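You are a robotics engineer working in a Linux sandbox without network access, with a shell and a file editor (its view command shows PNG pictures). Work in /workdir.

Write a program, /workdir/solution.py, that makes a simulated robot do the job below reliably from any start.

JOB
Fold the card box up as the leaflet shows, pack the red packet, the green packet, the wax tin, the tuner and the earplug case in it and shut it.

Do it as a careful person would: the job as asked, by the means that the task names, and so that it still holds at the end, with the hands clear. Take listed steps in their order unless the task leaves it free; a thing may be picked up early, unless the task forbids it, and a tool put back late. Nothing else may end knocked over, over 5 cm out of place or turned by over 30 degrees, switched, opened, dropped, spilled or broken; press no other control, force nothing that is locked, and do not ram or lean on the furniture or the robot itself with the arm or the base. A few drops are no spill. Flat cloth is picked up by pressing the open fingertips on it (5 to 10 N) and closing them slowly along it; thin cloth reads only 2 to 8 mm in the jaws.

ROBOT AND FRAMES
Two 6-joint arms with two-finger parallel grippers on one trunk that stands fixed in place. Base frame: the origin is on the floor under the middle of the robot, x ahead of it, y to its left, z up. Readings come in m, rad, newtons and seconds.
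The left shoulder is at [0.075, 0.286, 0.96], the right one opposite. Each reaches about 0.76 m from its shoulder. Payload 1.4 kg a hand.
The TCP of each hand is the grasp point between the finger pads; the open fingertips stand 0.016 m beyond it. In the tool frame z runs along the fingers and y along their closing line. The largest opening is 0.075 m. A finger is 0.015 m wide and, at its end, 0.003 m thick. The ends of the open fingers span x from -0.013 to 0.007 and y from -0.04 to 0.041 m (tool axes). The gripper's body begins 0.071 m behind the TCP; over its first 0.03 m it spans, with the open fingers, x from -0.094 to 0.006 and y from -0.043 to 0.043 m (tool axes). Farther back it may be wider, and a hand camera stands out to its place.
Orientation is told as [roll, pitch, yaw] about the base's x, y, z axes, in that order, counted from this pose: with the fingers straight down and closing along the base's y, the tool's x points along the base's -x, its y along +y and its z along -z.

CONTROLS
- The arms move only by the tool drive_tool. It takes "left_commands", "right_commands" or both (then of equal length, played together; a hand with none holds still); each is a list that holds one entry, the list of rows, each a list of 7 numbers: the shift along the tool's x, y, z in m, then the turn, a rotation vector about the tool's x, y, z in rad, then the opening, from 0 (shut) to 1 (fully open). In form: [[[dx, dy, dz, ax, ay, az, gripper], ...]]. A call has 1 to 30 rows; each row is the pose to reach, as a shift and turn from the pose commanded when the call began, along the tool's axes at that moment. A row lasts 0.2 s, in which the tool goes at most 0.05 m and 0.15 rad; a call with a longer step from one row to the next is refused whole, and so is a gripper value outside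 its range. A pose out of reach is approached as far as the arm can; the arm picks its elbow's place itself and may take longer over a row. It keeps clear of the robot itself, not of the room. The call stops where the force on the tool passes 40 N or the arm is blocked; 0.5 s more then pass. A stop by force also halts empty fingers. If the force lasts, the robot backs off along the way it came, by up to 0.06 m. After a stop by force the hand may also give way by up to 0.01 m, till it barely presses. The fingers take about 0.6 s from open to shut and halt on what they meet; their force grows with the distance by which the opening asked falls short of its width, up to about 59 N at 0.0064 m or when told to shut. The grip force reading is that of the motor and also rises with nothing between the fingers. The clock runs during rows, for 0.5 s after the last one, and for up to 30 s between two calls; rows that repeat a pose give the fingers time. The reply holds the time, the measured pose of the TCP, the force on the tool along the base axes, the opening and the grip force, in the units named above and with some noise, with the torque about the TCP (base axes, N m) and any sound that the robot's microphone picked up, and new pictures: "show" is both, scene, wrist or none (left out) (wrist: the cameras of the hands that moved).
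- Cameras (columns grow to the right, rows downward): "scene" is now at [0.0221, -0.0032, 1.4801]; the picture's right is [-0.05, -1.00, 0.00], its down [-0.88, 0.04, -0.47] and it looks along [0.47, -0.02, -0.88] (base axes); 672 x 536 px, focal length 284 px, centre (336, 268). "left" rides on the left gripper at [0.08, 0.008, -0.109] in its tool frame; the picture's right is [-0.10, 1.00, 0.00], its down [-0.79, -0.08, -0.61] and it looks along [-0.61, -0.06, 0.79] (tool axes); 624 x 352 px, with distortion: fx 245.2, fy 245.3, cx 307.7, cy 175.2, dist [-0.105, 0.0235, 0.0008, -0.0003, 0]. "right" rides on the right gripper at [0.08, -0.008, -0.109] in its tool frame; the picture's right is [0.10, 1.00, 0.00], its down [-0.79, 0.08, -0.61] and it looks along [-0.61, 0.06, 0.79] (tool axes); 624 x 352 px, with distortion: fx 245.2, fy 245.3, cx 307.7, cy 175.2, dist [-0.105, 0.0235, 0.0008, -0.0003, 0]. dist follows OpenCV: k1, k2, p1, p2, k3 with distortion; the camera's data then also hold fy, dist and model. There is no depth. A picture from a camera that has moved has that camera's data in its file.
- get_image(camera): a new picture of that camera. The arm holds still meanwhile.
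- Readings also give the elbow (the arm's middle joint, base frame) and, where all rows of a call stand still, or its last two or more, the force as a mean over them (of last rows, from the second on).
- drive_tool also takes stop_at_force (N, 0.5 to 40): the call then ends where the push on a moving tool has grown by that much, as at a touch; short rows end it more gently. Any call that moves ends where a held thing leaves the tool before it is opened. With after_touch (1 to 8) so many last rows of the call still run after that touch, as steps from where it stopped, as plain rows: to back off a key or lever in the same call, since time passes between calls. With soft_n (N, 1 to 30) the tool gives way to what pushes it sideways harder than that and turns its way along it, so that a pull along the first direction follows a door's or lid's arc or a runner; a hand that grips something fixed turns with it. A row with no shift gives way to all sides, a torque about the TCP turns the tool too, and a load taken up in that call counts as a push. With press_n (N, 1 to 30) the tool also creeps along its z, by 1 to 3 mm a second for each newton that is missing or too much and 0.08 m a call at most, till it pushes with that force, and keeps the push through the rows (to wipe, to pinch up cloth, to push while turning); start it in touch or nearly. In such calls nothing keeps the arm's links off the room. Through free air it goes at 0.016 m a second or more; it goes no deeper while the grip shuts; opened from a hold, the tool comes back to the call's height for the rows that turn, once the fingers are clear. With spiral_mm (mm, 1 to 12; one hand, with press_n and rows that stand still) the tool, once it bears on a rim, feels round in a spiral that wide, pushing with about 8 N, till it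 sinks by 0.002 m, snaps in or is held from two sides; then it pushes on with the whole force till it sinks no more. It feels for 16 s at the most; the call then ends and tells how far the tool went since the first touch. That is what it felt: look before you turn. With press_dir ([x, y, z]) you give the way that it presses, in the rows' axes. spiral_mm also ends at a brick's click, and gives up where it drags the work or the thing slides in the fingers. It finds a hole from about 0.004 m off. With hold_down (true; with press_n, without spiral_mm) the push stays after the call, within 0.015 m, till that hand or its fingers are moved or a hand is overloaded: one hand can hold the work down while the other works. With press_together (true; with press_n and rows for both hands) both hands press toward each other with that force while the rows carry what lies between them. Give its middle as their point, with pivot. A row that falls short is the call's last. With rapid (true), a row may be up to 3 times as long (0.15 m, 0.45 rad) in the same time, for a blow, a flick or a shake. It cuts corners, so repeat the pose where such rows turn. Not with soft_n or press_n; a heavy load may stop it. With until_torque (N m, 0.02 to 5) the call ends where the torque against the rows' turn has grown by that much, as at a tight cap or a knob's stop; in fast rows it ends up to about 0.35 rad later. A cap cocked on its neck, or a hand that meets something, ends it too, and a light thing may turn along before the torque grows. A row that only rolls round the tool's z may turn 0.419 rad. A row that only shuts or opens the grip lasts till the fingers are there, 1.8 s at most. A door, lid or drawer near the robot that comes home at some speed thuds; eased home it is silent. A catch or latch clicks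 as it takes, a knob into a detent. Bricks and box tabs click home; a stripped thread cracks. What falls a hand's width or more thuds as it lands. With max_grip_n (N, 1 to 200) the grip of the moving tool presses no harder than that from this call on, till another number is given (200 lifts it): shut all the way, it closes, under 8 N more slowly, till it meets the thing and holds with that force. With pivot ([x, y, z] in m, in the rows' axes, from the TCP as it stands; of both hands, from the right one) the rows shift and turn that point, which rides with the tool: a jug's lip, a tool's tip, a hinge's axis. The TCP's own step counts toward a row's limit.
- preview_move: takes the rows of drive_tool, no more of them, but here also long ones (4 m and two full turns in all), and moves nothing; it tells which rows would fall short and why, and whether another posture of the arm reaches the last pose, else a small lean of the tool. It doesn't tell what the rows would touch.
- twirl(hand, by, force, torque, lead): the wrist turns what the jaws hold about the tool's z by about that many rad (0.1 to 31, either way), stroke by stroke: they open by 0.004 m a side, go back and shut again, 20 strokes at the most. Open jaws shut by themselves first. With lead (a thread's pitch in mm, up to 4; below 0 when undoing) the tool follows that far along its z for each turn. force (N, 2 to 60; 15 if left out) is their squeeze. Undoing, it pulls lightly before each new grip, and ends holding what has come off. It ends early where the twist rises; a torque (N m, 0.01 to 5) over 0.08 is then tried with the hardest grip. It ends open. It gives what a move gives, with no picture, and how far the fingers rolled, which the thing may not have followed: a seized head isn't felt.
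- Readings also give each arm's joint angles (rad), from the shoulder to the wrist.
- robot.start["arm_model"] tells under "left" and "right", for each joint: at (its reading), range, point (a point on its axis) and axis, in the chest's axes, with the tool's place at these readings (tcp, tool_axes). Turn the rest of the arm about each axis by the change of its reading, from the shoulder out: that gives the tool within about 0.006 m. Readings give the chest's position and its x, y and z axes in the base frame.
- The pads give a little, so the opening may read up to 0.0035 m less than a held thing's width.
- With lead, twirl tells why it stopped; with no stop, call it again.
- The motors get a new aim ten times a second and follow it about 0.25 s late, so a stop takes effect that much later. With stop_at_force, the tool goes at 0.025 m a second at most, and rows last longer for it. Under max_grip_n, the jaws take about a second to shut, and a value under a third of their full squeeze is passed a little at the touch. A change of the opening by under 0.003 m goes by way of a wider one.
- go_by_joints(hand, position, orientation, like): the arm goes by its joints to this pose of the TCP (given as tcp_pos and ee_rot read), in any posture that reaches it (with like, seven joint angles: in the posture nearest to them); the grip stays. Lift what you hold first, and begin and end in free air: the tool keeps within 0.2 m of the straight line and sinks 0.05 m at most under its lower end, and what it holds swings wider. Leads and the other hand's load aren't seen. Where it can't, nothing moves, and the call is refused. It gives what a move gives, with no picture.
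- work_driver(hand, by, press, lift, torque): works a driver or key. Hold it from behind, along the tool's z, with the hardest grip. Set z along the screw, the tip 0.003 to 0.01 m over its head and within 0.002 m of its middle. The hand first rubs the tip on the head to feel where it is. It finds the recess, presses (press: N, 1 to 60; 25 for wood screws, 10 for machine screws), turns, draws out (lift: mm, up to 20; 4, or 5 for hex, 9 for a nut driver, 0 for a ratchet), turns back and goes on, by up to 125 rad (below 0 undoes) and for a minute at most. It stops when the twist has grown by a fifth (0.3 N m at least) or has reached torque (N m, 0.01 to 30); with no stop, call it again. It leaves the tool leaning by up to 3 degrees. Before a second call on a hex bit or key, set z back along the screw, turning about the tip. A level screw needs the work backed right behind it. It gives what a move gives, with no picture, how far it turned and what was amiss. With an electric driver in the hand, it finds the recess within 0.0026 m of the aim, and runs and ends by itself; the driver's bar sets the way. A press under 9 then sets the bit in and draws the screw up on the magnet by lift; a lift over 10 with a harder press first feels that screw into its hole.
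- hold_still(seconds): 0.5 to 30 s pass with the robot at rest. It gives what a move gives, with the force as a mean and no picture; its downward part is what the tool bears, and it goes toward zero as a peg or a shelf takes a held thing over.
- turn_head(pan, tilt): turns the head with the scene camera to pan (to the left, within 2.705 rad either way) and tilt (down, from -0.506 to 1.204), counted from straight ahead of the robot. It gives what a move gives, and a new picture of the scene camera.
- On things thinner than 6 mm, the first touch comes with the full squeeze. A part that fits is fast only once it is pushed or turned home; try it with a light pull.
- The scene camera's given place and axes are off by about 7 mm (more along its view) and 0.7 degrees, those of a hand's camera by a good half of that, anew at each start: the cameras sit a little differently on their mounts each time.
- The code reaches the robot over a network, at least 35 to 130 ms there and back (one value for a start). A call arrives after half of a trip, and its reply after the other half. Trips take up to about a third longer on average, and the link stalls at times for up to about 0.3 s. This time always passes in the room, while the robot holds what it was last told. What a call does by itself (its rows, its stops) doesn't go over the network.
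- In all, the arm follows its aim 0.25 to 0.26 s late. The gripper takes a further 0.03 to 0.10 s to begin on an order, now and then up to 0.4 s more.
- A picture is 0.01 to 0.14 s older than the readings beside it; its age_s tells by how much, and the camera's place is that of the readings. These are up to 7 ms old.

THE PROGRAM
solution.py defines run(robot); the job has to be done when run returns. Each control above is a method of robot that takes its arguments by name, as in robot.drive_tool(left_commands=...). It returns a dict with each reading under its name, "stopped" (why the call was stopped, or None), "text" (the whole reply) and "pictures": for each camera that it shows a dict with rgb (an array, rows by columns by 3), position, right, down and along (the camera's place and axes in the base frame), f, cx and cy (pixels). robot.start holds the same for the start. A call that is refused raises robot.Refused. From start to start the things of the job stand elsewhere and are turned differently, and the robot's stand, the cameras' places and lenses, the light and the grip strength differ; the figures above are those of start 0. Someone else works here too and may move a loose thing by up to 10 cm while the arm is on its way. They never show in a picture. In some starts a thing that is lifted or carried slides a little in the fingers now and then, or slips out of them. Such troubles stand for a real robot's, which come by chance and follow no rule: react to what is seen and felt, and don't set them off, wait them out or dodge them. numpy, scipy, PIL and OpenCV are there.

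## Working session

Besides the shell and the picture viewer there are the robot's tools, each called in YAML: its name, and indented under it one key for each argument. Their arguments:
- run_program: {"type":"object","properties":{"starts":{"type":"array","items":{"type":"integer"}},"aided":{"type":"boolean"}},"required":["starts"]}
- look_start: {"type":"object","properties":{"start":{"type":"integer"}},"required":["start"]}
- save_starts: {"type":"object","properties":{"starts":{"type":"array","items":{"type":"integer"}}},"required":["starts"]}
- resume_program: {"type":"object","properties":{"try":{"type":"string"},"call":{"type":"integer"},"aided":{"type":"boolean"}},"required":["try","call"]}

Start 0 reads:
t: 0.0
left_tcp_pos: [0.2621, 0.0734, 1.009]
left_ee_rot: [-0.007, 0.002, -0.005]
left_wrist_force: [-0.1, 0.3, 0.4]
left_wrist_torque: [-0.01, -0.01, 0.01]
left_finger_gap: 0.0751
left_gripper_force: 0.1
left_joint angles: [0.74, 0.243, 0.0, 1.436, 1.459, 1.564, 0.737]
left_elbow: [0.1235, 0.2474, 1.2163]
right_tcp_pos: [0.3229, -0.5362, 0.9323]
right_ee_rot: [-0.016, -0.007, -0.001]
right_wrist_force: [0.5, 0.0, -0.1]
right_wrist_torque: [-0.02, -0.02, -0.02]
right_finger_gap: 0.0749
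right_gripper_force: 0.0
right_joint angles: [-0.651, 0.442, 0.0, 1.473, 1.213, 1.58, -0.649]
right_elbow: [0.1633, -0.381, 1.2014]
chest position: [-0.0, 0.0, 0.96]
chest axes: [[1.0, -0.0004, 0.0], [0.0004, 1.0, 0.0], [0.0, 0.0, 1.0]]
head pan, tilt: [-0.047, 1.082]
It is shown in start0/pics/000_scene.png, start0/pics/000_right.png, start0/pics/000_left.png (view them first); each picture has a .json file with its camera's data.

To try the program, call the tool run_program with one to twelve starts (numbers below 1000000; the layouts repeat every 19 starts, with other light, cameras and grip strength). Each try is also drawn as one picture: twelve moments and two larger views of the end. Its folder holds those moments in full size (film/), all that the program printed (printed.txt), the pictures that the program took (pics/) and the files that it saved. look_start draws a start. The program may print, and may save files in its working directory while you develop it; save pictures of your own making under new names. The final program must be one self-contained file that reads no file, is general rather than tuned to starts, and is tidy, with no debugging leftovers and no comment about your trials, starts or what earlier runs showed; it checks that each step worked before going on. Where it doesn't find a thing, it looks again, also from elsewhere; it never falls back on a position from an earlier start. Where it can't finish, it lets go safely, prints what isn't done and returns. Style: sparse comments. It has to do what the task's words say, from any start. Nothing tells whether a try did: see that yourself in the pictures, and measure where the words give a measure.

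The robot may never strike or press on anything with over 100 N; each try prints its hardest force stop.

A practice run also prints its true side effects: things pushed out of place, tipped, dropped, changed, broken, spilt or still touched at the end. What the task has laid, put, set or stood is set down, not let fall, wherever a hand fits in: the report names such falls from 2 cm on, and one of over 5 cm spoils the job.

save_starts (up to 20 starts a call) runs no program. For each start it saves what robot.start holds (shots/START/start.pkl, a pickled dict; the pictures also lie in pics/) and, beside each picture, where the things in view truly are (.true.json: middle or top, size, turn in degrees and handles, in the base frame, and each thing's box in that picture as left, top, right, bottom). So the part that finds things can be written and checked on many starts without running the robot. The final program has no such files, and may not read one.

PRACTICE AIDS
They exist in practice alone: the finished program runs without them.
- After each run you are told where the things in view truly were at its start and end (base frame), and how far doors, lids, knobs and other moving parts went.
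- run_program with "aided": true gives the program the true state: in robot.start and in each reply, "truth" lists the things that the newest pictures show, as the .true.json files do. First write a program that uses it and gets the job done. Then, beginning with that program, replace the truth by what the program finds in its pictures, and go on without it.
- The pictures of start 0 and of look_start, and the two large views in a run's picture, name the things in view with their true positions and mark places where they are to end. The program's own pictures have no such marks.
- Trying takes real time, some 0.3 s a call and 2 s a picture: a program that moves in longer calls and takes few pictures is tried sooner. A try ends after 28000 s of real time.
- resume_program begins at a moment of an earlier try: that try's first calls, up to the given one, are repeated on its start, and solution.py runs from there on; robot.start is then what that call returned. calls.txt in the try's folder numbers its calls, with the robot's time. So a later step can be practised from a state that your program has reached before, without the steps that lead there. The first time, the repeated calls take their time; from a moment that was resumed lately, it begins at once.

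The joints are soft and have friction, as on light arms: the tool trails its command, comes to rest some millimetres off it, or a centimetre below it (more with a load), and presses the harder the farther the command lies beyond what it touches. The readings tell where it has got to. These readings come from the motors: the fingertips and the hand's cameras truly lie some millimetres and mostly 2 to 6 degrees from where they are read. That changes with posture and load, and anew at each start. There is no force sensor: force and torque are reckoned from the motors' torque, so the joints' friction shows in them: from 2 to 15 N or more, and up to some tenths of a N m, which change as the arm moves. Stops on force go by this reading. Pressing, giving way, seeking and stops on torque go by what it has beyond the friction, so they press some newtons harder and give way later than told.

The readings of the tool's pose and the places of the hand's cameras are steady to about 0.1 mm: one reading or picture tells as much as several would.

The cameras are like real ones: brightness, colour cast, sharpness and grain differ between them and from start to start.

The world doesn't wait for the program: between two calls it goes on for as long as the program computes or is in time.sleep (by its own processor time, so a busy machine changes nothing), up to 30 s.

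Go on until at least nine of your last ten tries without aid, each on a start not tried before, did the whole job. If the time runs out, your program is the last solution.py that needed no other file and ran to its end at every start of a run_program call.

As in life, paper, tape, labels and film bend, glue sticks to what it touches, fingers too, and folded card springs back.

```bash
cd /workdir && ls -laR . | head -50 && cat start0/pics/*.json; nproc; free -g; python3 -c "import cv2, scipy, numpy; print(cv2.__version__, scipy.__version__, numpy.__version__)"
```

```text
.:
total 16
drwxr-xr-x  4 agent agent 4096 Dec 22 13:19 .
drwxr-xr-x 22 root  root  4096 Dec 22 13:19 ..
drwxr-xr-x  2 agent agent 4096 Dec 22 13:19 pics
drwxr-xr-x  3 agent agent 4096 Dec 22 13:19 start0

./pics:
total 8
drwxr-xr-x 2 agent agent 4096 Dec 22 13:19 .
drwxr-xr-x 4 agent agent 4096 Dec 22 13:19 ..

./start0:
total 12
drwxr-xr-x 3 agent agent 4096 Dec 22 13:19 .
drwxr-xr-x 4 agent agent 4096 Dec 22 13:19 ..
drwxr-xr-x 2 agent agent 4096 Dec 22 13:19 pics

./start0/pics:
total 1004
drwxr-xr-x 2 agent agent   4096 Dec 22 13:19 .
drwxr-xr-x 3 agent agent   4096 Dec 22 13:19 ..
-rw-r--r-- 1 agent agent    276 Jan  1  1970 000_left.json
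-rw-r--r-- 1 agent agent 273538 Jan  1  1970 000_left.png
-rw-r--r-- 1 agent agent    278 Jan  1  1970 000_right.json
-rw-r--r-- 1 agent agent 267152 Jan  1  1970 000_right.png
-rw-r--r-- 1 agent agent    199 Jan  1  1970 000_scene.json
-rw-r--r-- 1 agent agent 459242 Jan  1  1970 000_scene.png
{"position": [0.1817, 0.0835, 1.12], "right": [0.1039, 0.9946, -0.0072], "down": [0.7868, -0.0778, 0.6123], "along": [0.6084, -0.0693, -0.7906], "f": 245.2, "cx": 307.7, "cy": 175.2, "fy": 245.3, "dist": [-0.105, 0.0235, 0.0008, -0.0003, 0], "model": "radial", "age_s": 0.024}{"position": [0.2412, -0.5425, 1.0414], "right": [-0.0934, 0.9955, -0.0163], "down": [0.7823, 0.0835, 0.6173], "along": [0.6159, 0.0449, -0.7866], "f": 245.2, "cx": 307.7, "cy": 175.2, "fy": 245.3, "dist": [-0.105, 0.0235, 0.0008, -0.0003, 0], "model": "radial", "age_s": 0.034}{"position": [0.0221, -0.0032, 1.4801], "right": [-0.0471, -0.9989, 0.0], "down": [-0.8819, 0.0416, -0.4696], "along": [0.469, -0.0221, -0.8829], "f": 284.0, "cx": 336.0, "cy": 268.0, "age_s": 0.026}2
               total        used        free      shared  buff/cache   available
Mem:               3           0           3           0           0           3
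Swap:              0           0           0
4.12.0 1.16.1 2.3.5
```

View /workdir/start0/pics/000_scene.png

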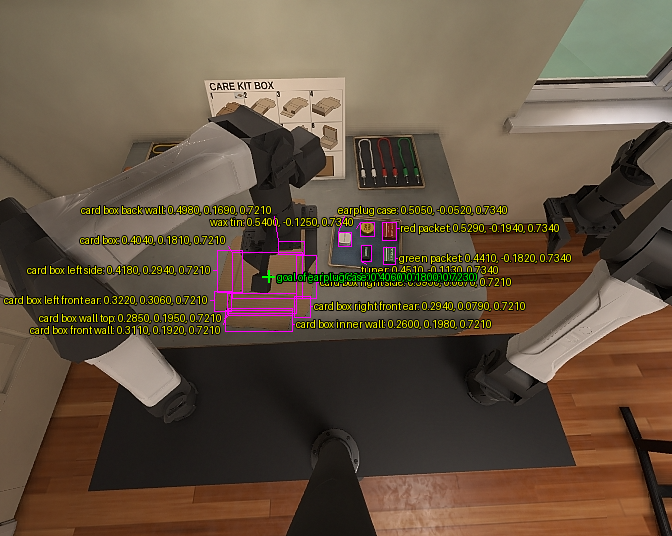

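View /workdir/start0/pics/000_right.png

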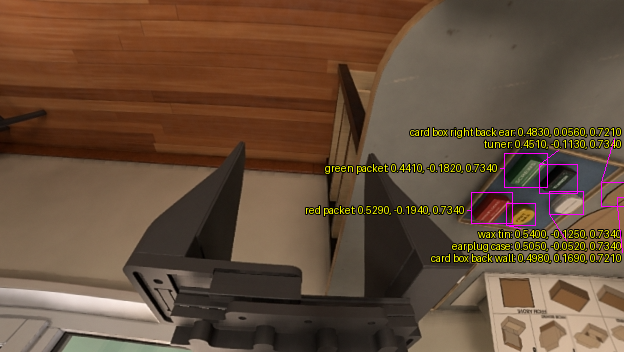

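View /workdir/start0/pics/000_left.png

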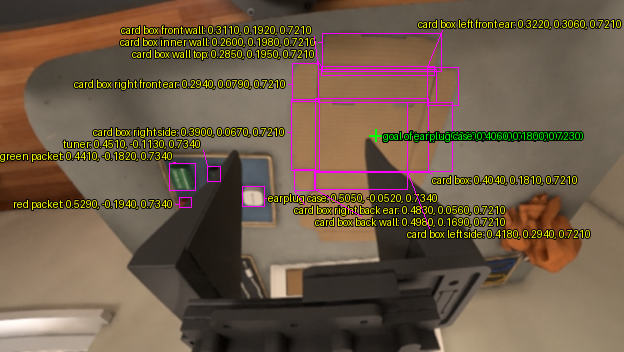

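save_starts:
  starts: [0,1,2,3,4,5,6,7,8,9,10,11,12,13,14,15,16,17,18]

```text
shots/0: start.pkl, pics/000_scene.true.json, pics/000_right.true.json, pics/000_left.true.json
shots/1: start.pkl, pics/000_scene.true.json, pics/000_right.true.json, pics/000_left.true.json
shots/2: start.pkl, pics/000_scene.true.json, pics/000_right.true.json, pics/000_left.true.json
shots/3: start.pkl, pics/000_scene.true.json, pics/000_right.true.json, pics/000_left.true.json
shots/4: start.pkl, pics/000_scene.true.json, pics/000_right.true.json, pics/000_left.true.json
shots/5: start.pkl, pics/000_scene.true.json, pics/000_right.true.json, pics/000_left.true.json
shots/6: start.pkl, pics/000_scene.true.json, pics/000_right.true.json, pics/000_left.true.json
shots/7: start.pkl, pics/000_scene.true.json, pics/000_right.true.json, pics/000_left.true.json
shots/8: start.pkl, pics/000_scene.true.json, pics/000_right.true.json, pics/000_left.true.json
shots/9: start.pkl, pics/000_scene.true.json, pics/000_right.true.json, pics/000_left.true.json
shots/10: start.pkl, pics/000_scene.true.json, pics/000_right.true.json, pics/000_left.true.json
shots/11: start.pkl, pics/000_scene.true.json, pics/000_right.true.json, pics/000_left.true.json
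shots/12: start.pkl, pics/000_scene.true.json, pics/000_right.true.json, pics/000_left.true.json
shots/13: start.pkl, pics/000_scene.true.json, pics/000_right.true.json, pics/000_left.true.json
shots/14: start.pkl, pics/000_scene.true.json, pics/000_right.true.json, pics/000_left.true.json
shots/15: start.pkl, pics/000_scene.true.json, pics/000_right.true.json, pics/000_left.true.json
shots/16: start.pkl, pics/000_scene.true.json, pics/000_right.true.json, pics/000_left.true.json
shots/17: start.pkl, pics/000_scene.true.json, pics/000_right.true.json, pics/000_left.true.json
shots/18: start.pkl, pics/000_scene.true.json, pics/000_right.true.json, pics/000_left.true.json
```

```bash
cd /workdir && ls -R shots/0; cat shots/0/pics/000_scene.true.json; echo; python3 -c "
import pickle
d=pickle.load(open('shots/0/start.pkl','rb'))
for k,v in d.items():
    if k=='pictures':
        for c,p in v.items(): print(c,{a:(b if a!='rgb' else b.shape) for a,b in p.items()})
    else: print(k,repr(v))
"
```

```text
shots/0:
pics
start.pkl

shots/0/pics:
000_left.json
000_left.png
000_left.true.json
000_right.json
000_right.png
000_right.true.json
000_scene.json
000_scene.png
000_scene.true.json
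{"time_s": 0.0, "things": [{"name": "card box", "centre": [0.404, 0.181, 0.721], "size": [0.183, 0.143, 0.003], "yaw": -97.0, "tilt": 0, "foot_top_z": [0.72, 0.723], "box": [232, 252, 302, 298]}, {"name": "red packet", "centre": [0.529, -0.194, 0.734], "size": [0.056, 0.04, 0.018], "yaw": 172.0, "tilt": 0, "foot_top_z": [0.725, 0.743], "box": [382, 222, 396, 240]}, {"name": "card box inside", "top": [0.406, 0.18, 0.723], "size": [0.156, 0.106], "yaw": -97.0}, {"name": "green packet", "centre": [0.441, -0.182, 0.734], "size": [0.05, 0.034, 0.018], "yaw": 172.0, "tilt": 0, "foot_top_z": [0.725, 0.743], "box": [383, 247, 395, 264]}, {"name": "wax tin", "centre": [0.54, -0.125, 0.734], "size": [0.044, 0.044, 0.018], "yaw": 172.0, "tilt": 0, "foot_top_z": [0.725, 0.743], "box": [360, 222, 374, 236]}, {"name": "tuner", "centre": [0.451, -0.113, 0.734], "size": [0.048, 0.03, 0.018], "yaw": 172.0, "tilt": 0, "foot_top_z": [0.725, 0.743], "box": [361, 245, 371, 261]}, {"name": "earplug case", "centre": [0.505, -0.052, 0.734], "size": [0.04, 0.04, 0.018], "yaw": 172.0, "tilt": 0, "foot_top_z": [0.725, 0.743], "box": [338, 232, 351, 246]}, {"name": "card box right front ear", "centre": [0.294, 0.079, 0.721], "handles": [[0.273, 0.086, 0.721]], "moves": "turns", "axis": [0.12, 0.99, 0.0], "pivot": [0.323, 0.075, 0.721], "now": -0.0, "shut_open": [90.0, 0.0], "box": [294, 296, 310, 317]}, {"name": "card box wall top", "centre": [0.285, 0.195, 0.721], "moves": "turns", "axis": [0.12, 0.99, 0.0], "pivot": [0.289, 0.195, 0.721], "now": -0.0, "shut_open": [90.0, 0.0], "box": [228, 308, 292, 315]}, {"name": "card box inner wall", "centre": [0.26, 0.198, 0.721], "handles": [[0.246, 0.2, 0.721]], "moves": "turns", "axis": [0.12, 0.99, 0.0], "pivot": [0.282, 0.196, 0.721], "now": 0.0, "shut_open":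 [90.0, 0.0], "box": [225, 310, 292, 331]}, {"name": "card box front wall", "centre": [0.311, 0.192, 0.721], "moves": "turns", "axis": [0.12, 0.99, 0.0], "pivot": [0.333, 0.189, 0.721], "now": -0.0, "shut_open": [90.0, 0.0], "box": [227, 293, 296, 313]}, {"name": "card box right side", "centre": [0.39, 0.067, 0.721], "moves": "turns", "axis": [-0.99, 0.12, 0.0], "pivot": [0.393, 0.09, 0.721], "now": 0.0, "shut_open": [90.0, 0.0], "box": [296, 255, 316, 298]}, {"name": "card box right back ear", "centre": [0.483, 0.056, 0.721], "handles": [[0.503, 0.058, 0.721]], "moves": "turns", "axis": [-0.12, -0.99, 0.0], "pivot": [0.458, 0.058, 0.721], "now": 0.0, "shut_open": [90.0, 0.0]}, {"name": "card box left front ear", "centre": [0.322, 0.306, 0.721], "handles": [[0.299, 0.299, 0.721]], "moves": "turns", "axis": [0.12, 0.99, 0.0], "pivot": [0.351, 0.303, 0.721], "now": -0.0, "shut_open": [90.0, 0.0], "box": [214, 291, 231, 311]}, {"name": "card box back wall", "centre": [0.498, 0.169, 0.721], "moves": "turns", "axis": [-0.12, -0.99, 0.0], "pivot": [0.475, 0.172, 0.721], "now": -0.0, "shut_open": [90.0, 0.0], "box": [278, 241, 304, 254]}, {"name": "card box left side", "centre": [0.418, 0.294, 0.721], "moves": "turns", "axis": [0.99, -0.12, 0.0], "pivot": [0.416, 0.271, 0.721], "now": 0.0, "shut_open": [90.0, 0.0], "box": [217, 250, 242, 292]}]}
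stopped None
text 't: 0.0\nleft_tcp_pos: [0.2621, 0.0734, 1.009]\nleft_ee_rot: [-0.007, 0.002, -0.005]\nleft_wrist_force: [-0.1, 0.3, 0.4]\nleft_wrist_torque: [-0.01, -0.01, 0.01]\nleft_finger_gap: 0.0751\nleft_gripper_force: 0.1\nleft_joint angles: [0.74, 0.243, 0.0, 1.436, 1.459, 1.564, 0.737]\nleft_elbow: [0.1235, 0.2474, 1.2163]\nright_tcp_pos: [0.3229, -0.5362, 0.9323]\nright_ee_rot: [-0.016, -0.007, -0.001]\nright_wrist_force: [0.5, 0.0, -0.1]\nright_wrist_torque: [-0.02, -0.02, -0.02]\nright_finger_gap: 0.0749\nright_gripper_force: 0.0\nright_joint angles: [-0.651, 0.442, 0.0, 1.473, 1.213, 1.58, -0.649]\nright_elbow: [0.1633, -0.381, 1.2014]\nchest position: [-0.0, 0.0, 0.96]\nchest axes: [[1.0, -0.0004, 0.0], [0.0004, 1.0, 0.0], [0.0, 0.0, 1.0]]\nhead pan, tilt: [-0.047, 1.082]'
t 0.0
left_tcp_pos [0.2621, 0.0734, 1.009]
left_ee_rot [-0.007, 0.002, -0.005]
left_wrist_force [-0.1, 0.3, 0.4]
left_wrist_torque [-0.01, -0.01, 0.01]
left_finger_gap 0.0751
left_gripper_force 0.1
left_joint angles [0.74, 0.243, 0.0, 1.436, 1.459, 1.564, 0.737]
left_elbow [0.1235, 0.2474, 1.2163]
right_tcp_pos [0.3229, -0.5362, 0.9323]
right_ee_rot [-0.016, -0.007, -0.001]
right_wrist_force [0.5, 0.0, -0.1]
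right_wrist_torque [-0.02, -0.02, -0.02]
right_finger_gap 0.0749
right_gripper_force 0.0
right_joint angles [-0.651, 0.442, 0.0, 1.473, 1.213, 1.58, -0.649]
right_elbow [0.1633, -0.381, 1.2014]
chest position [-0.0, 0.0, 0.96]
chest axes [[1.0, -0.0004, 0.0], [0.0004, 1.0, 0.0], [0.0, 0.0, 1.0]]
head pan, tilt [-0.047, 1.082]
scene {'position': array([ 0.0221, -0.0032,  1.4801]), 'right': array([-0.0471, -0.9989,  0.    ]), 'down': array([-0.8819,  0.0416, -0.4696]), 'along': array([ 0.469 , -0.0221, -0.8829]), 'f': 284.0, 'cx': 336.0, 'cy': 268.0, 'age_s': 0.026, 'rgb': (536, 672, 3)}
right {'position': array([ 0.2412, -0.5425,  1.0414]), 'right': array([-0.0934,  0.9955, -0.0163]), 'down': array([0.7823, 0.0835, 0.6173]), 'along': array([ 0.6159,  0.0449, -0.7866]), 'f': 245.2, 'cx': 307.7, 'cy': 175.2, 'fy': 245.3, 'dist': array([-0.105 ,  0.0235,  0.0008, -0.0003,  0.    ]), 'model': 'radial', 'age_s': 0.034, 'rgb': (352, 624, 3)}
left {'position': array([0.1817, 0.0835, 1.12  ]), 'right': array([ 0.1039,  0.9946, -0.0072]), 'down': array([ 0.7868, -0.0778,  0.6123]), 'along': array([ 0.6084, -0.0693, -0.7906]), 'f': 245.2, 'cx': 307.7, 'cy': 175.2, 'fy': 245.3, 'dist': array([-0.105 ,  0.0235,  0.0008, -0.0003,  0.    ]), 'model': 'radial', 'age_s': 0.024, 'rgb': (352, 624, 3)}
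arm_model {'left': {'at': [0.74054, 0.24278, 0.0, 1.43676, 1.4584, 1.56382, 0.73635], 'range': [[-2.58309, 3.01942], [-1.53589, 2.05949], [0.0, 0.0], [0.03491, 3.05433], [-1.53589, 1.53589], [0.03491, 3.10669], [-2.05949, 2.05949]], 'point': [[0.06, 0.3, -0.0409], [0.0747, 0.2865, 0.0], [0.0747, 0.2865, 0.0], [0.1216, 0.2437, 0.2563], [0.3062, 0.075, 0.2893], [0.3356, 0.0481, 0.2155], [0.3063, 0.0745, 0.18]], 'axis': [[0.0, 0.0, -1.0], [0.6747, 0.7381, 0.0], [0.0, 0.0, 0.0], [0.6747, 0.7381, 0.0], [0.6747, 0.7381, 0.0], [0.7381, -0.6747, 0.0037], [0.002, 0.0076, 1.0]], 'slides': [False, False, False, False, False, False, False], 'tcp': [0.2621, 0.0737, 0.0491], 'tool_axes': [[-1.0, 0.0041, 0.002], [0.0041, 1.0, -0.0076], [-0.002, -0.0076, -1.0]]}, 'right': {'at': [-0.65153, 0.44104, 0.0, 1.47288, 1.21231, 1.5797, -0.64979], 'range': [[-2.58309, 3.01942], [-1.53589, 2.05949], [0.0, 0.0], [0.03491, 3.05433], [-1.53589, 1.53589], [0.03491, 3.10669], [-2.05949, 2.05949]], 'point': [[0.06, -0.3, -0.0409], [0.0759, -0.3121, 0.0], [0.0759, -0.3121, 0.0], [0.1655, -0.3804, 0.2387], [0.365, -0.5326, 0.2128], [0.3973, -0.5572, 0.1394], [0.3662, -0.5339, 0.1035]], 'axis': [[0.0, 0.0, 1.0], [0.6064, 0.7952, 0.0], [0.0, 0.0, 0.0], [0.6064, 0.7952, 0.0], [0.6064, 0.7952, 0.0], [-0.7951, 0.6063, -0.0153], [0.0068, -0.0163, -0.9998]], 'slides': [False, False, False, False, False, False, False], 'tcp': [0.323, -0.5359, -0.0277], 'tool_axes': [[-1.0, 0.0018, -0.0068], [0.0019, 0.9999, -0.0163], [0.0068, -0.0163, -0.9998]]}}
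```

```bash
cd /workdir && mkdir -p view && python3 -c "
from PIL import Image
ims=[Image.open(f'shots/{i}/pics/000_scene.png').crop((110,40,560,380)) for i in range(19)]
W,H=ims[0].size
m=Image.new('RGB',(W*4,H*3))
for i in range(12): m.paste(ims[i],((i%4)*W,(i//4)*H))
m.save('view/m1.png')
m=Image.new('RGB',(W*4,H*2))
for i in range(12,19): m.paste(ims[i],(((i-12)%4)*W,((i-12)//4)*H))
m.save('view/m2.png')
"; pip list 2>/dev/null; which gcc g++ cc
```

```text
which: no gcc in (/usr/local/sbin:/usr/local/bin:/usr/sbin:/usr/bin:/sbin:/bin)
which: no g++ in (/usr/local/sbin:/usr/local/bin:/usr/sbin:/usr/bin:/sbin:/bin)
which: no cc in (/usr/local/sbin:/usr/local/bin:/usr/sbin:/usr/bin:/sbin:/bin)
```

View /workdir/view/m1.png

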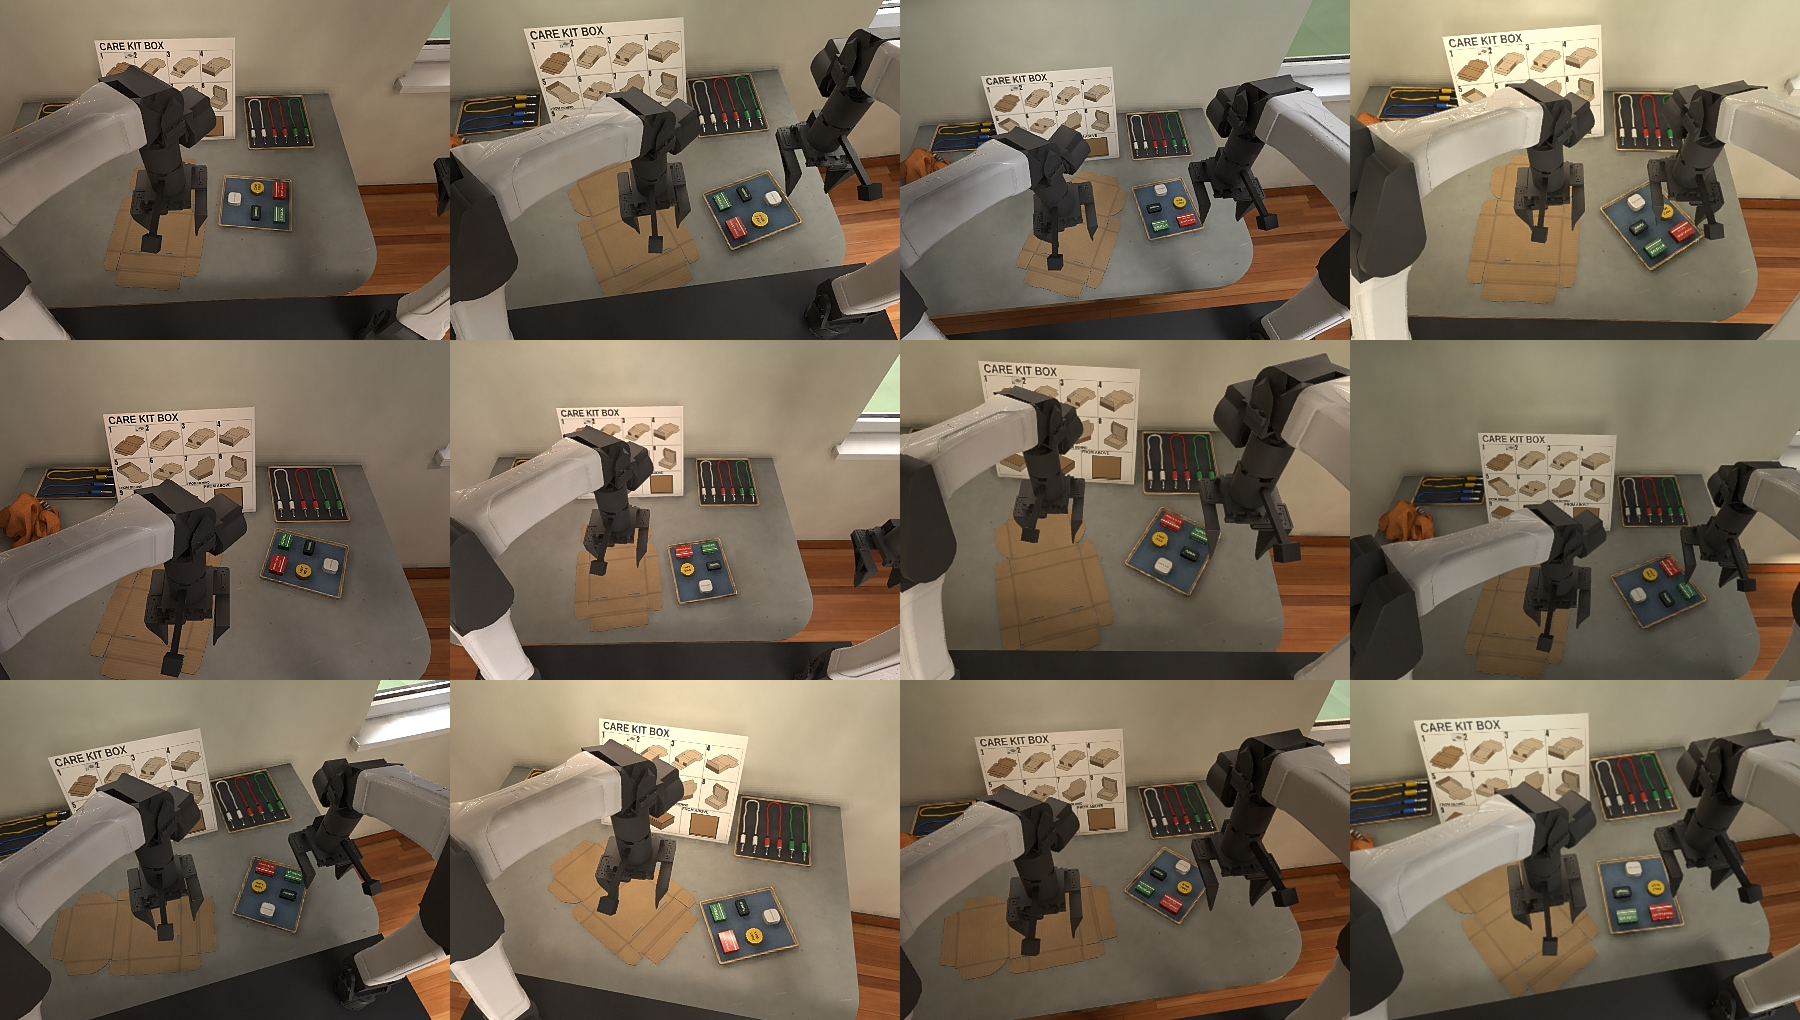

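View /workdir/view/m2.png

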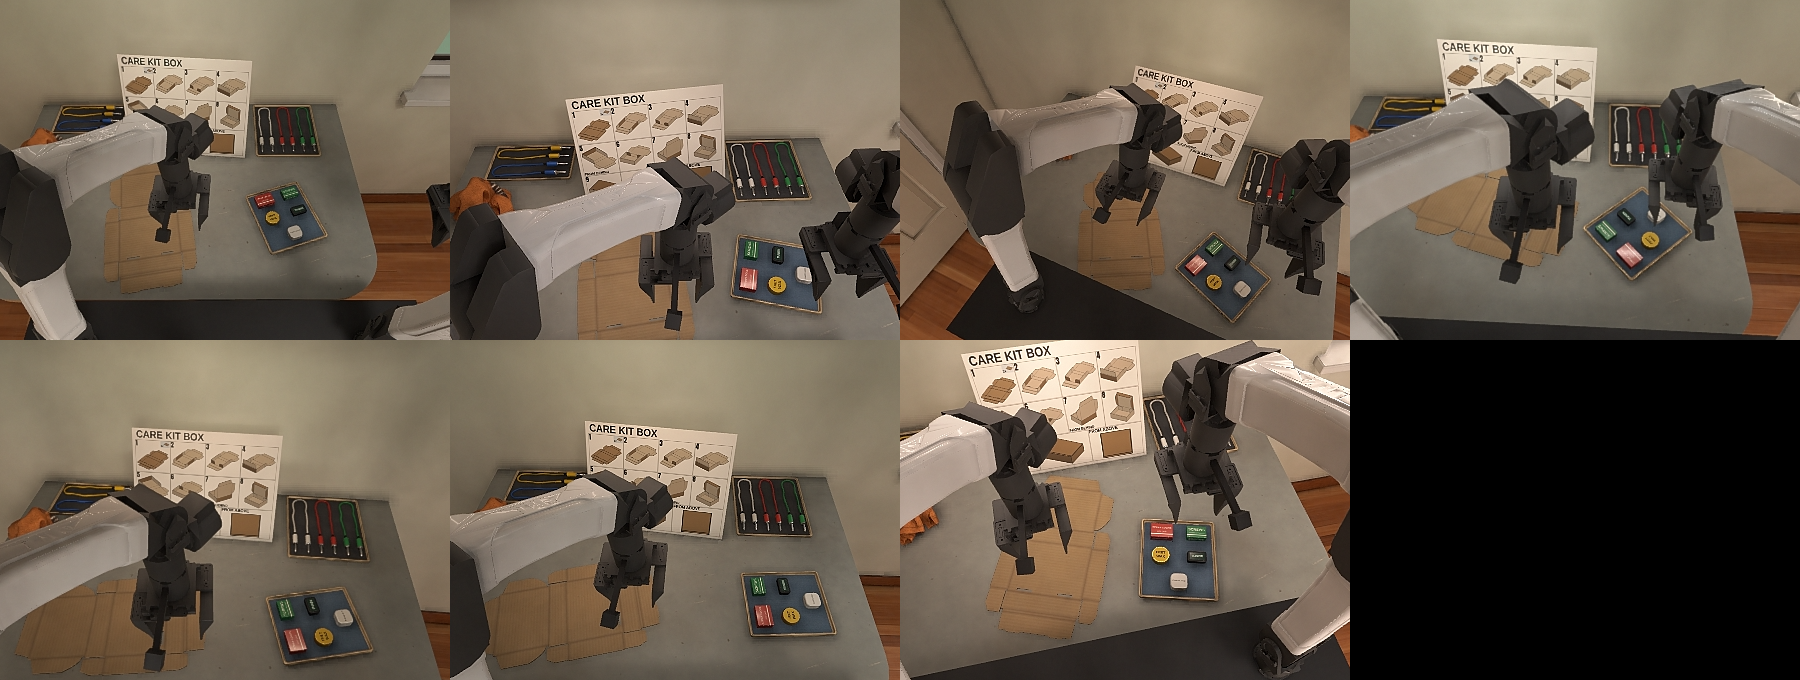

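```bash
cd /workdir && python3 -c "
import json,pickle
import numpy as np
allp={}
for i in range(19):
    th={}
    for c in ['scene','left','right']:
        for t in json.load(open(f'shots/{i}/pics/000_{c}.true.json'))['things']: th[t['name']]=t
    b=th['card box']
    d=pickle.load(open(f'shots/{i}/start.pkl','rb'))
    it=[th[n] for n in ['red packet','green packet','wax tin','tuner','earplug case'] if n in th]
    print(i,b['centre'],b['size'],b['yaw'],'items',np.round(np.mean([t['centre'] for t in it],0),3),it[0]['yaw'],[t['size'] for t in it][:2], d['head pan, tilt'], d['scene']['f'],d['left']['f'],d['chest position'])
    a=np.radians(b['yaw']); R=np.array([[np.cos(a),-np.sin(a),0],[np.sin(a),np.cos(a),0],[0,0,1]])
    for n,t in th.items():
        if 'pivot' in t:
            allp.setdefault(n,[]).append(np.r_[(np.array(t['centre'])-b['centre'])@R,(np.array(t['pivot'])-b['centre'])@R,np.array(t['axis'])@R,t['now'],t['shut_open'],(np.array(t['handles'][0])-b['centre'])@R if 'handles' in t else [0,0,0]])
        elif n not in allp and not n.startswith('card'): allp[n]=None
np.set_printoptions(suppress=True,linewidth=200,precision=4)
for n,v in allp.items():
    if v: print(n,len(v),np.mean(v,0))
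    else: print(n)
"
```

```text
Traceback (most recent call last):
  File "<string>", line 12, in <module>
    print(i,b['centre'],b['size'],b['yaw'],'items',np.round(np.mean([t['centre'] for t in it],0),3),it[0]['yaw'],[t['size'] for t in it][:2], d['head pan, tilt'], d['scene']['f'],d['left']['f'],d['chest position'])
                                                                                                                                                                   ~^^^^^^^^^
KeyError: 'scene'
```

```bash
cd /workdir && python3 -c "
import json,pickle
import numpy as np
allp={}
for i in range(19):
    th={}
    for c in ['scene','left','right']:
        for t in json.load(open(f'shots/{i}/pics/000_{c}.true.json'))['things']: th[t['name']]=t
    b=th['card box']
    d=pickle.load(open(f'shots/{i}/start.pkl','rb'))
    it=[th[n] for n in ['red packet','green packet','wax tin','tuner','earplug case'] if n in th]
    print(i,b['centre'],b['size'],b['yaw'],'items',np.round(np.mean([t['centre'] for t in it],0),3),it[0]['yaw'],[t['size'] for t in it][:1], d['head pan, tilt'], d['pictures']['scene']['f'],d['pictures']['left']['f'],d['chest position'])
    a=np.radians(b['yaw']); R=np.array([[np.cos(a),-np.sin(a),0],[np.sin(a),np.cos(a),0],[0,0,1]])
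    for n,t in th.items():
        if 'pivot' in t:
            allp.setdefault(n,[]).append(np.r_[(np.array(t['centre'])-b['centre'])@R,(np.array(t['pivot'])-b['centre'])@R,np.array(t['axis'])@R,t['now'],t['shut_open'],(np.array(t['handles'][0])-b['centre'])@R if 'handles' in t else [0,0,0]])
        elif n not in allp and not n.startswith('card'): allp[n]=None
np.set_printoptions(suppress=True,linewidth=200,precision=4)
for n,v in allp.items():
    if v: print(n,len(v),np.mean(v,0))
    else: print(n)
"
```

```text
0 [0.404, 0.181, 0.721] [0.183, 0.143, 0.003] -97.0 items [ 0.493 -0.133  0.734] 172.0 [[0.056, 0.04, 0.018]] [-0.047, 1.082] 284.0 245.2 [-0.0, 0.0, 0.96]
1 [0.341, 0.06, 0.721] [0.183, 0.143, 0.003] -71.0 items [ 0.387 -0.253  0.734] 15.0 [[0.056, 0.04, 0.018]] [-0.141, 1.131] 297.2 245.2 [0.0, 0.0, 0.9602]
2 [0.442, 0.12, 0.721] [0.183, 0.143, 0.003] -112.0 items [ 0.523 -0.205  0.734] 98.0 [[0.056, 0.04, 0.018]] [-0.11, 1.044] 275.2 245.2 [-0.0, 0.0001, 0.9601]
3 [0.402, 0.137, 0.721] [0.183, 0.143, 0.003] -92.0 items [ 0.447 -0.204  0.734] 124.0 [[0.056, 0.04, 0.018]] [0.017, 1.07] 321.9 245.2 [0.0002, 0.0, 0.96]
4 [0.444, 0.169, 0.721] [0.183, 0.143, 0.003] -102.0 items [ 0.615 -0.219  0.734] -20.0 [[0.056, 0.04, 0.018]] [-0.007, 0.951] 342.2 245.2 [0.0, 0.0001, 0.96]
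5 [0.406, 0.172, 0.721] [0.183, 0.143, 0.003] -83.0 items [ 0.448 -0.097  0.734] -81.0 [[0.056, 0.04, 0.018]] [-0.01, 1.07] 256.6 245.2 [0.0001, -0.0001, 0.96]
6 [0.347, 0.179, 0.721] [0.183, 0.143, 0.003] -74.0 items [ 0.483 -0.149  0.734] -120.0 [[0.056, 0.04, 0.018]] [0.003, 1.098] 321.5 245.2 [0.0002, -0.0001, 0.96]
7 [0.386, 0.158, 0.721] [0.183, 0.143, 0.003] -97.0 items [ 0.474 -0.256  0.734] -156.0 [[0.056, 0.04, 0.018]] [-0.003, 0.977] 292.1 245.2 [-0.0001, -0.0, 0.96]
8 [0.394, 0.086, 0.721] [0.183, 0.143, 0.003] -12.0 items [ 0.415 -0.283  0.734] -125.0 [[0.056, 0.04, 0.018]] [-0.284, 1.105] 288.4 245.2 [0.0002, -0.0001, 0.9599]
9 [0.437, 0.201, 0.721] [0.183, 0.143, 0.003] -30.0 items [ 0.431 -0.106  0.734] 24.0 [[0.056, 0.04, 0.018]] [0.164, 1.065] 312.2 245.2 [0.0001, -0.0001, 0.96]
10 [0.501, 0.121, 0.721] [0.183, 0.143, 0.003] 4.0 items [ 0.568 -0.223  0.734] 45.0 [[0.056, 0.04, 0.018]] [-0.159, 0.986] 321.6 245.2 [-0.0001, -0.0001, 0.9601]
11 [0.365, 0.049, 0.721] [0.183, 0.143, 0.003] -61.0 items [ 0.396 -0.245  0.734] 88.0 [[0.056, 0.04, 0.018]] [-0.169, 1.119] 328.4 245.2 [-0.0001, -0.0001, 0.9601]
12 [0.393, 0.236, 0.721] [0.183, 0.143, 0.003] -80.0 items [ 0.476 -0.185  0.734] -71.0 [[0.056, 0.04, 0.018]] [0.002, 1.072] 277.8 245.2 [-0.0001, 0.0001, 0.96]
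13 [0.37, 0.085, 0.721] [0.183, 0.143, 0.003] -83.0 items [ 0.427 -0.27   0.734] -14.0 [[0.056, 0.04, 0.018]] [-0.047, 0.967] 331.3 245.2 [0.0, 0.0001, 0.96]
14 [0.35, 0.199, 0.721] [0.183, 0.143, 0.003] -63.0 items [ 0.376 -0.12   0.734] -24.0 [[0.056, 0.04, 0.018]] [0.428, 1.08] 258.9 245.2 [-0.0001, -0.0001, 0.9601]
15 [0.49, 0.204, 0.721] [0.183, 0.143, 0.003] -14.0 items [ 0.438 -0.125  0.734] 41.0 [[0.056, 0.04, 0.018]] [0.045, 1.058] 324.2 245.2 [-0.0001, -0.0001, 0.9602]
16 [0.463, 0.27, 0.721] [0.183, 0.143, 0.003] 9.0 items [ 0.494 -0.166  0.734] 15.0 [[0.056, 0.04, 0.018]] [0.091, 0.885] 348.8 245.2 [-0.0, 0.0001, 0.9602]
17 [0.404, 0.243, 0.721] [0.183, 0.143, 0.003] 14.0 items [ 0.431 -0.262  0.734] 3.0 [[0.056, 0.04, 0.018]] [0.042, 0.979] 311.9 245.2 [0.0, -0.0001, 0.96]
18 [0.393, 0.095, 0.721] [0.183, 0.143, 0.003] -110.0 items [ 0.367 -0.228  0.734] -105.0 [[0.056, 0.04, 0.018]] [-0.18, 1.14] 330.3 245.2 [0.0001, 0.0, 0.96]
red packet
green packet
wax tin
tuner
earplug case
card box right front ear 18 [ 0.1142 -0.0965  0.      0.1149 -0.0681  0.     -0.9998 -0.0014  0.      0.     90.      0.      0.11   -0.1189  0.    ]
card box wall top 19 [ 0.0002 -0.1201  0.      0.0002 -0.1165  0.     -0.9999 -0.0013  0.      0.     90.      0.      0.      0.      0.    ]
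card box inner wall 19 [ 0.0003 -0.1455  0.      0.0002 -0.1234  0.     -0.9999 -0.0013  0.      0.     90.      0.      0.0002 -0.1596  0.    ]
card box front wall 19 [ 0.0002 -0.0942  0.      0.0002 -0.0715  0.     -0.9999 -0.0013  0.      0.     90.      0.      0.      0.      0.    ]
card box right side 16 [ 0.1143  0.0003  0.      0.0915  0.0003  0.      0.0022 -0.9995  0.      0.     90.      0.      0.      0.      0.    ]
card box right back ear 10 [ 0.1138  0.0941  0.      0.115   0.0688  0.      0.9995  0.004   0.      0.     90.      0.      0.1098  0.1131  0.    ]
card box left front ear 18 [-0.1139 -0.0969  0.     -0.1147 -0.0681  0.     -0.9999 -0.0011  0.      0.     90.      0.     -0.1046 -0.119   0.    ]
card box back wall 18 [-0.      0.0944  0.      0.      0.0716  0.      0.9998  0.0018  0.      0.     90.      0.      0.      0.      0.    ]
card box left side 15 [-0.1141  0.0001  0.     -0.0914  0.0002  0.      0.0001  1.0003  0.      0.     90.      0.      0.      0.      0.    ]
goods tray
card box lid 2 [ 0.0006  0.1827  0.      0.0001  0.1164  0.      1.0012  0.0023  0.      0.     90.      0.      0.      0.      0.    ]
card box left back ear 6 [-0.1135  0.0939  0.     -0.1143  0.0685  0.      1.0003 -0.0035  0.      0.     90.      0.     -0.1043  0.1129  0.    ]
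card box left lid wing 1 [-0.1033  0.1857  0.     -0.0864  0.1835  0.     -0.0001  1.0024  0.      0.     90.      0.     -0.1156  0.1965  0.    ]
red patch plug
```

```bash
cd /workdir && cat > solution.py <<'EOF'
import numpy as np, os, sys
from scipy.spatial.transform import Rotation as Rot
R0=np.diag([-1.,1,-1])
def rpy(r): return Rot.from_euler('xyz',r).as_matrix()@R0
def run(robot):
    print(os.getcwd(), sys.version, dir(robot))
    s=robot.start
    cmd={h:[np.array(s[h+'_tcp_pos']),rpy(s[h+'_ee_rot'])] for h in ('left','right')}
    def go(h,p,R,g=1,show=None):
        p0,Ra=cmd[h]
        d=Ra.T@(np.array(p)-p0); w=Rot.from_matrix(Ra.T@R).as_rotvec()
        n=int(max(np.linalg.norm(d)/0.04,np.linalg.norm(w)/0.13))+1
        rows=[[*(d*k/n),*(w*k/n),g] for k in range(1,n+1)]
        rows+=[rows[-1]]*2
        kw={h+'_commands':[[[float(x) for x in r] for r in rows]]}
        if show: kw['show']=show
        r=robot.drive_tool(**kw)
        cmd[h]=[np.array(p),R]
        print(h,p,r['text'])
        print([k for k in r])
        return r
    go('left',[0.3,0.55,0.95],rpy([0,0,0]),show='scene')
    r=go('left',[0.55,0.17,0.95],rpy([0,0.3,0]),show='wrist')
    print(r.get('truth'))
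    go('left',[0.62,0.17,0.85],rpy([0,0.0,0]),show='wrist')
    go('left',[0.5,0.17,0.8],rpy([0,0.3,0]),show='wrist')
    go('left',[0.35,0.17,0.8],rpy([0,0.3,0]),show='wrist')
    for z in (0.97,0.88,0.82):
        for y in (0.28,0.18,0.08,0.0):
            go('left',[0.76,y,z],rpy([0,-0.9,0]),show='wrist')
    go('left',[0.5,0.3,0.95],rpy([0,0,0]))
    r=go('left',[0.3,0.55,0.95],rpy([0,0,0]),show='scene')
    print(r.get('truth'))
EOF
```

```text
(no output)
```

run_program:
  starts: [0]
  aided: true

```text
start 0: the program ran to its end; ended at 40 s after 19 calls; force stops 0; side effects: none; picture: runs/002_start0/film.png
truly, at the start (base frame, m): card box middle [0.404, 0.181, 0.721], turned -97.0 degrees; red packet middle [0.529, -0.194, 0.734], turned 172.0 degrees; card box inside top [0.406, 0.18, 0.723], turned -97.0 degrees; green packet middle [0.441, -0.182, 0.734], turned 172.0 degrees; wax tin middle [0.54, -0.125, 0.734], turned 172.0 degrees; tuner middle [0.451, -0.113, 0.734], turned 172.0 degrees; earplug case middle [0.505, -0.052, 0.734], turned 172.0 degrees; card box right front ear middle [0.294, 0.079, 0.721], turned to -0.0 degrees (shut 90.0, open 0.0); card box wall top middle [0.285, 0.195, 0.721], turned to -0.0 degrees (shut 90.0, open 0.0); card box inner wall middle [0.26, 0.198, 0.721], turned to 0.0 degrees (shut 90.0, open 0.0); card box front wall middle [0.311, 0.192, 0.721], turned to -0.0 degrees (shut 90.0, open 0.0); card box right side middle [0.39, 0.067, 0.721], turned to 0.0 degrees (shut 90.0, open 0.0); card box right back ear middle [0.483, 0.056, 0.721], turned to 0.0 degrees (shut 90.0, open 0.0); card box left front ear middle [0.322, 0.306, 0.721], turned to -0.0 degrees (shut 90.0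, open 0.0); card box back wall middle [0.498, 0.169, 0.721], turned to -0.0 degrees (shut 90.0, open 0.0); card box left side middle [0.418, 0.294, 0.721], turned to 0.0 degrees (shut 90.0, open 0.0)
truly, at the end (base frame, m): card box middle [0.404, 0.181, 0.721], turned -97.0 degrees; red packet middle [0.529, -0.194, 0.734], turned 172.0 degrees; card box inside top [0.406, 0.18, 0.723], turned -97.0 degrees; green packet middle [0.441, -0.182, 0.734], turned 172.0 degrees; wax tin middle [0.54, -0.125, 0.734], turned 172.0 degrees; tuner middle [0.451, -0.113, 0.734], turned 172.0 degrees; earplug case middle [0.505, -0.052, 0.734], turned 172.0 degrees
truly, parts that move: card box right front ear turns from 90 (shut) to 0 (open) degrees: -0 at the start, -0 to -0 on the way, -0 at the end; card box wall top turns from 90 (shut) to 0 (open) degrees: -0 at the start, -0 to -0 on the way, -0 at the end; card box inner wall turns from 90 (shut) to 0 (open) degrees: 0 at the start, 0 to 0 on the way, 0 at the end; card box front wall turns from 90 (shut) to 0 (open) degrees: -0 at the start, -0 to -0 on the way, -0 at the end; card box right side turns from 90 (shut) to 0 (open) degrees: 0 at the start, 0 to 0 on the way, 0 at the end; card box right back ear turns from 90 (shut) to 0 (open) degrees: 0 at the start, 0 to 0 on the way, 0 at the end; card box left front ear turns from 90 (shut) to 0 (open) degrees: -0 at the start, -0 to -0 on the way, -0 at the end; card box back wall turns from 90 (shut) to 0 (open) degrees: -0 at the start, -0 to -0 on the way, -0 at the end
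nt angles', 'right_elbow', "left joints allow a turn about the tool's z of", 'chest position', 'chest axes', 'head pan, tilt', 'truth', 'pictures']
left [0.3, 0.55, 0.95] t: 39.5
left_tcp_pos: [0.1694, 0.7475, 0.909]
left_ee_rot: [0.005, -0.161, 0.005]
left_wrist_force: [-0.9, -3.3, -1.2]
left_mean force: [-1.51, -6.42, -1.45]
left_wrist_torque: [0.01, 0.01, 0.02]
left_finger_gap: 0.0751
left_gripper_force: 0.0
left_joint angles: [-1.295, 0.796, 0.0, 0.977, 1.319, 1.417, -1.286]
left_elbow: [0.1183, 0.4999, 1.1448]
right_tcp_pos: [0.3232, -0.536, 0.9323]
right_ee_rot: [-0.016, -0.007, -0.001]
right_wrist_force: [0.1, -0.4, 0.6]
right_mean force: [0.22, 0.02, 0.0]
right_wrist_torque: [0.02, -0.02, -0.02]
right_finger_gap: 0.0749
right_gripper_force: 0.0
right_joint angles: [-0.651, 0.442, 0.0, 1.473, 1.213, 1.58, -0.649]
right_elbow: [0.1668, -0.381, 1.1969]
left joints allow a turn about the tool's z of: [0.698, -3.491]
chest position: [-0.0, 0.0, 0.96]
chest axes: [[1.0, 0.0, 0.0], [0.0, 1.0, 0.0], [0.0, 0.0, 1.0]]
head pan, tilt: [-0.047, 1.082]
['stopped', 'text', 't', 'left_tcp_pos', 'left_ee_rot', 'left_wrist_force', 'left_mean force', 'left_wrist_torque', 'left_finger_gap', 'left_gripper_force', 'left_joint angles', 'left_elbow', 'right_tcp_pos', 'right_ee_rot', 'right_wrist_force', 'right_mean force', 'right_wrist_torque', 'right_finger_gap', 'right_gripper_force', 'right_joint angles', 'right_elbow', "left joints allow a turn about the tool's z of", 'chest position', 'chest axes', 'head pan, tilt', 'truth', 'pictures']
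[{'name': 'card box', 'centre': [0.404, 0.181, 0.721], 'size': [0.183, 0.143, 0.003], 'yaw': -97.0, 'tilt': 0, 'foot_top_z': [0.72, 0.723]}, {'name': 'red packet', 'centre': [0.529, -0.194, 0.734], 'size': [0.056, 0.04, 0.018], 'yaw': 172.0, 'tilt': 0, 'foot_top_z': [0.725, 0.743]}, {'name': 'card box inside', 'top': [0.406, 0.18, 0.723], 'size': [0.156, 0.106], 'yaw': -97.0}, {'name': 'green packet', 'centre': [0.441, -0.182, 0.734], 'size': [0.05, 0.034, 0.018], 'yaw': 172.0, 'tilt': 0, 'foot_top_z': [0.725, 0.743]}, {'name': 'wax tin', 'centre': [0.54, -0.125, 0.734], 'size': [0.044, 0.044, 0.018], 'yaw': 172.0, 'tilt': 0, 'foot_top_z': [0.725, 0.743]}, {'name': 'tuner', 'centre': [0.451, -0.113, 0.734], 'size': [0.048, 0.03, 0.018], 'yaw': 172.0, 'tilt': 0, 'foot_top_z': [0.725, 0.743]}, {'name': 'earplug case', 'centre': [0.505, -0.052, 0.734], 'size': [0.04, 0.04, 0.018], 'yaw': 172.0, 'tilt': 0, 'foot_top_z': [0.725, 0.743]}]
```

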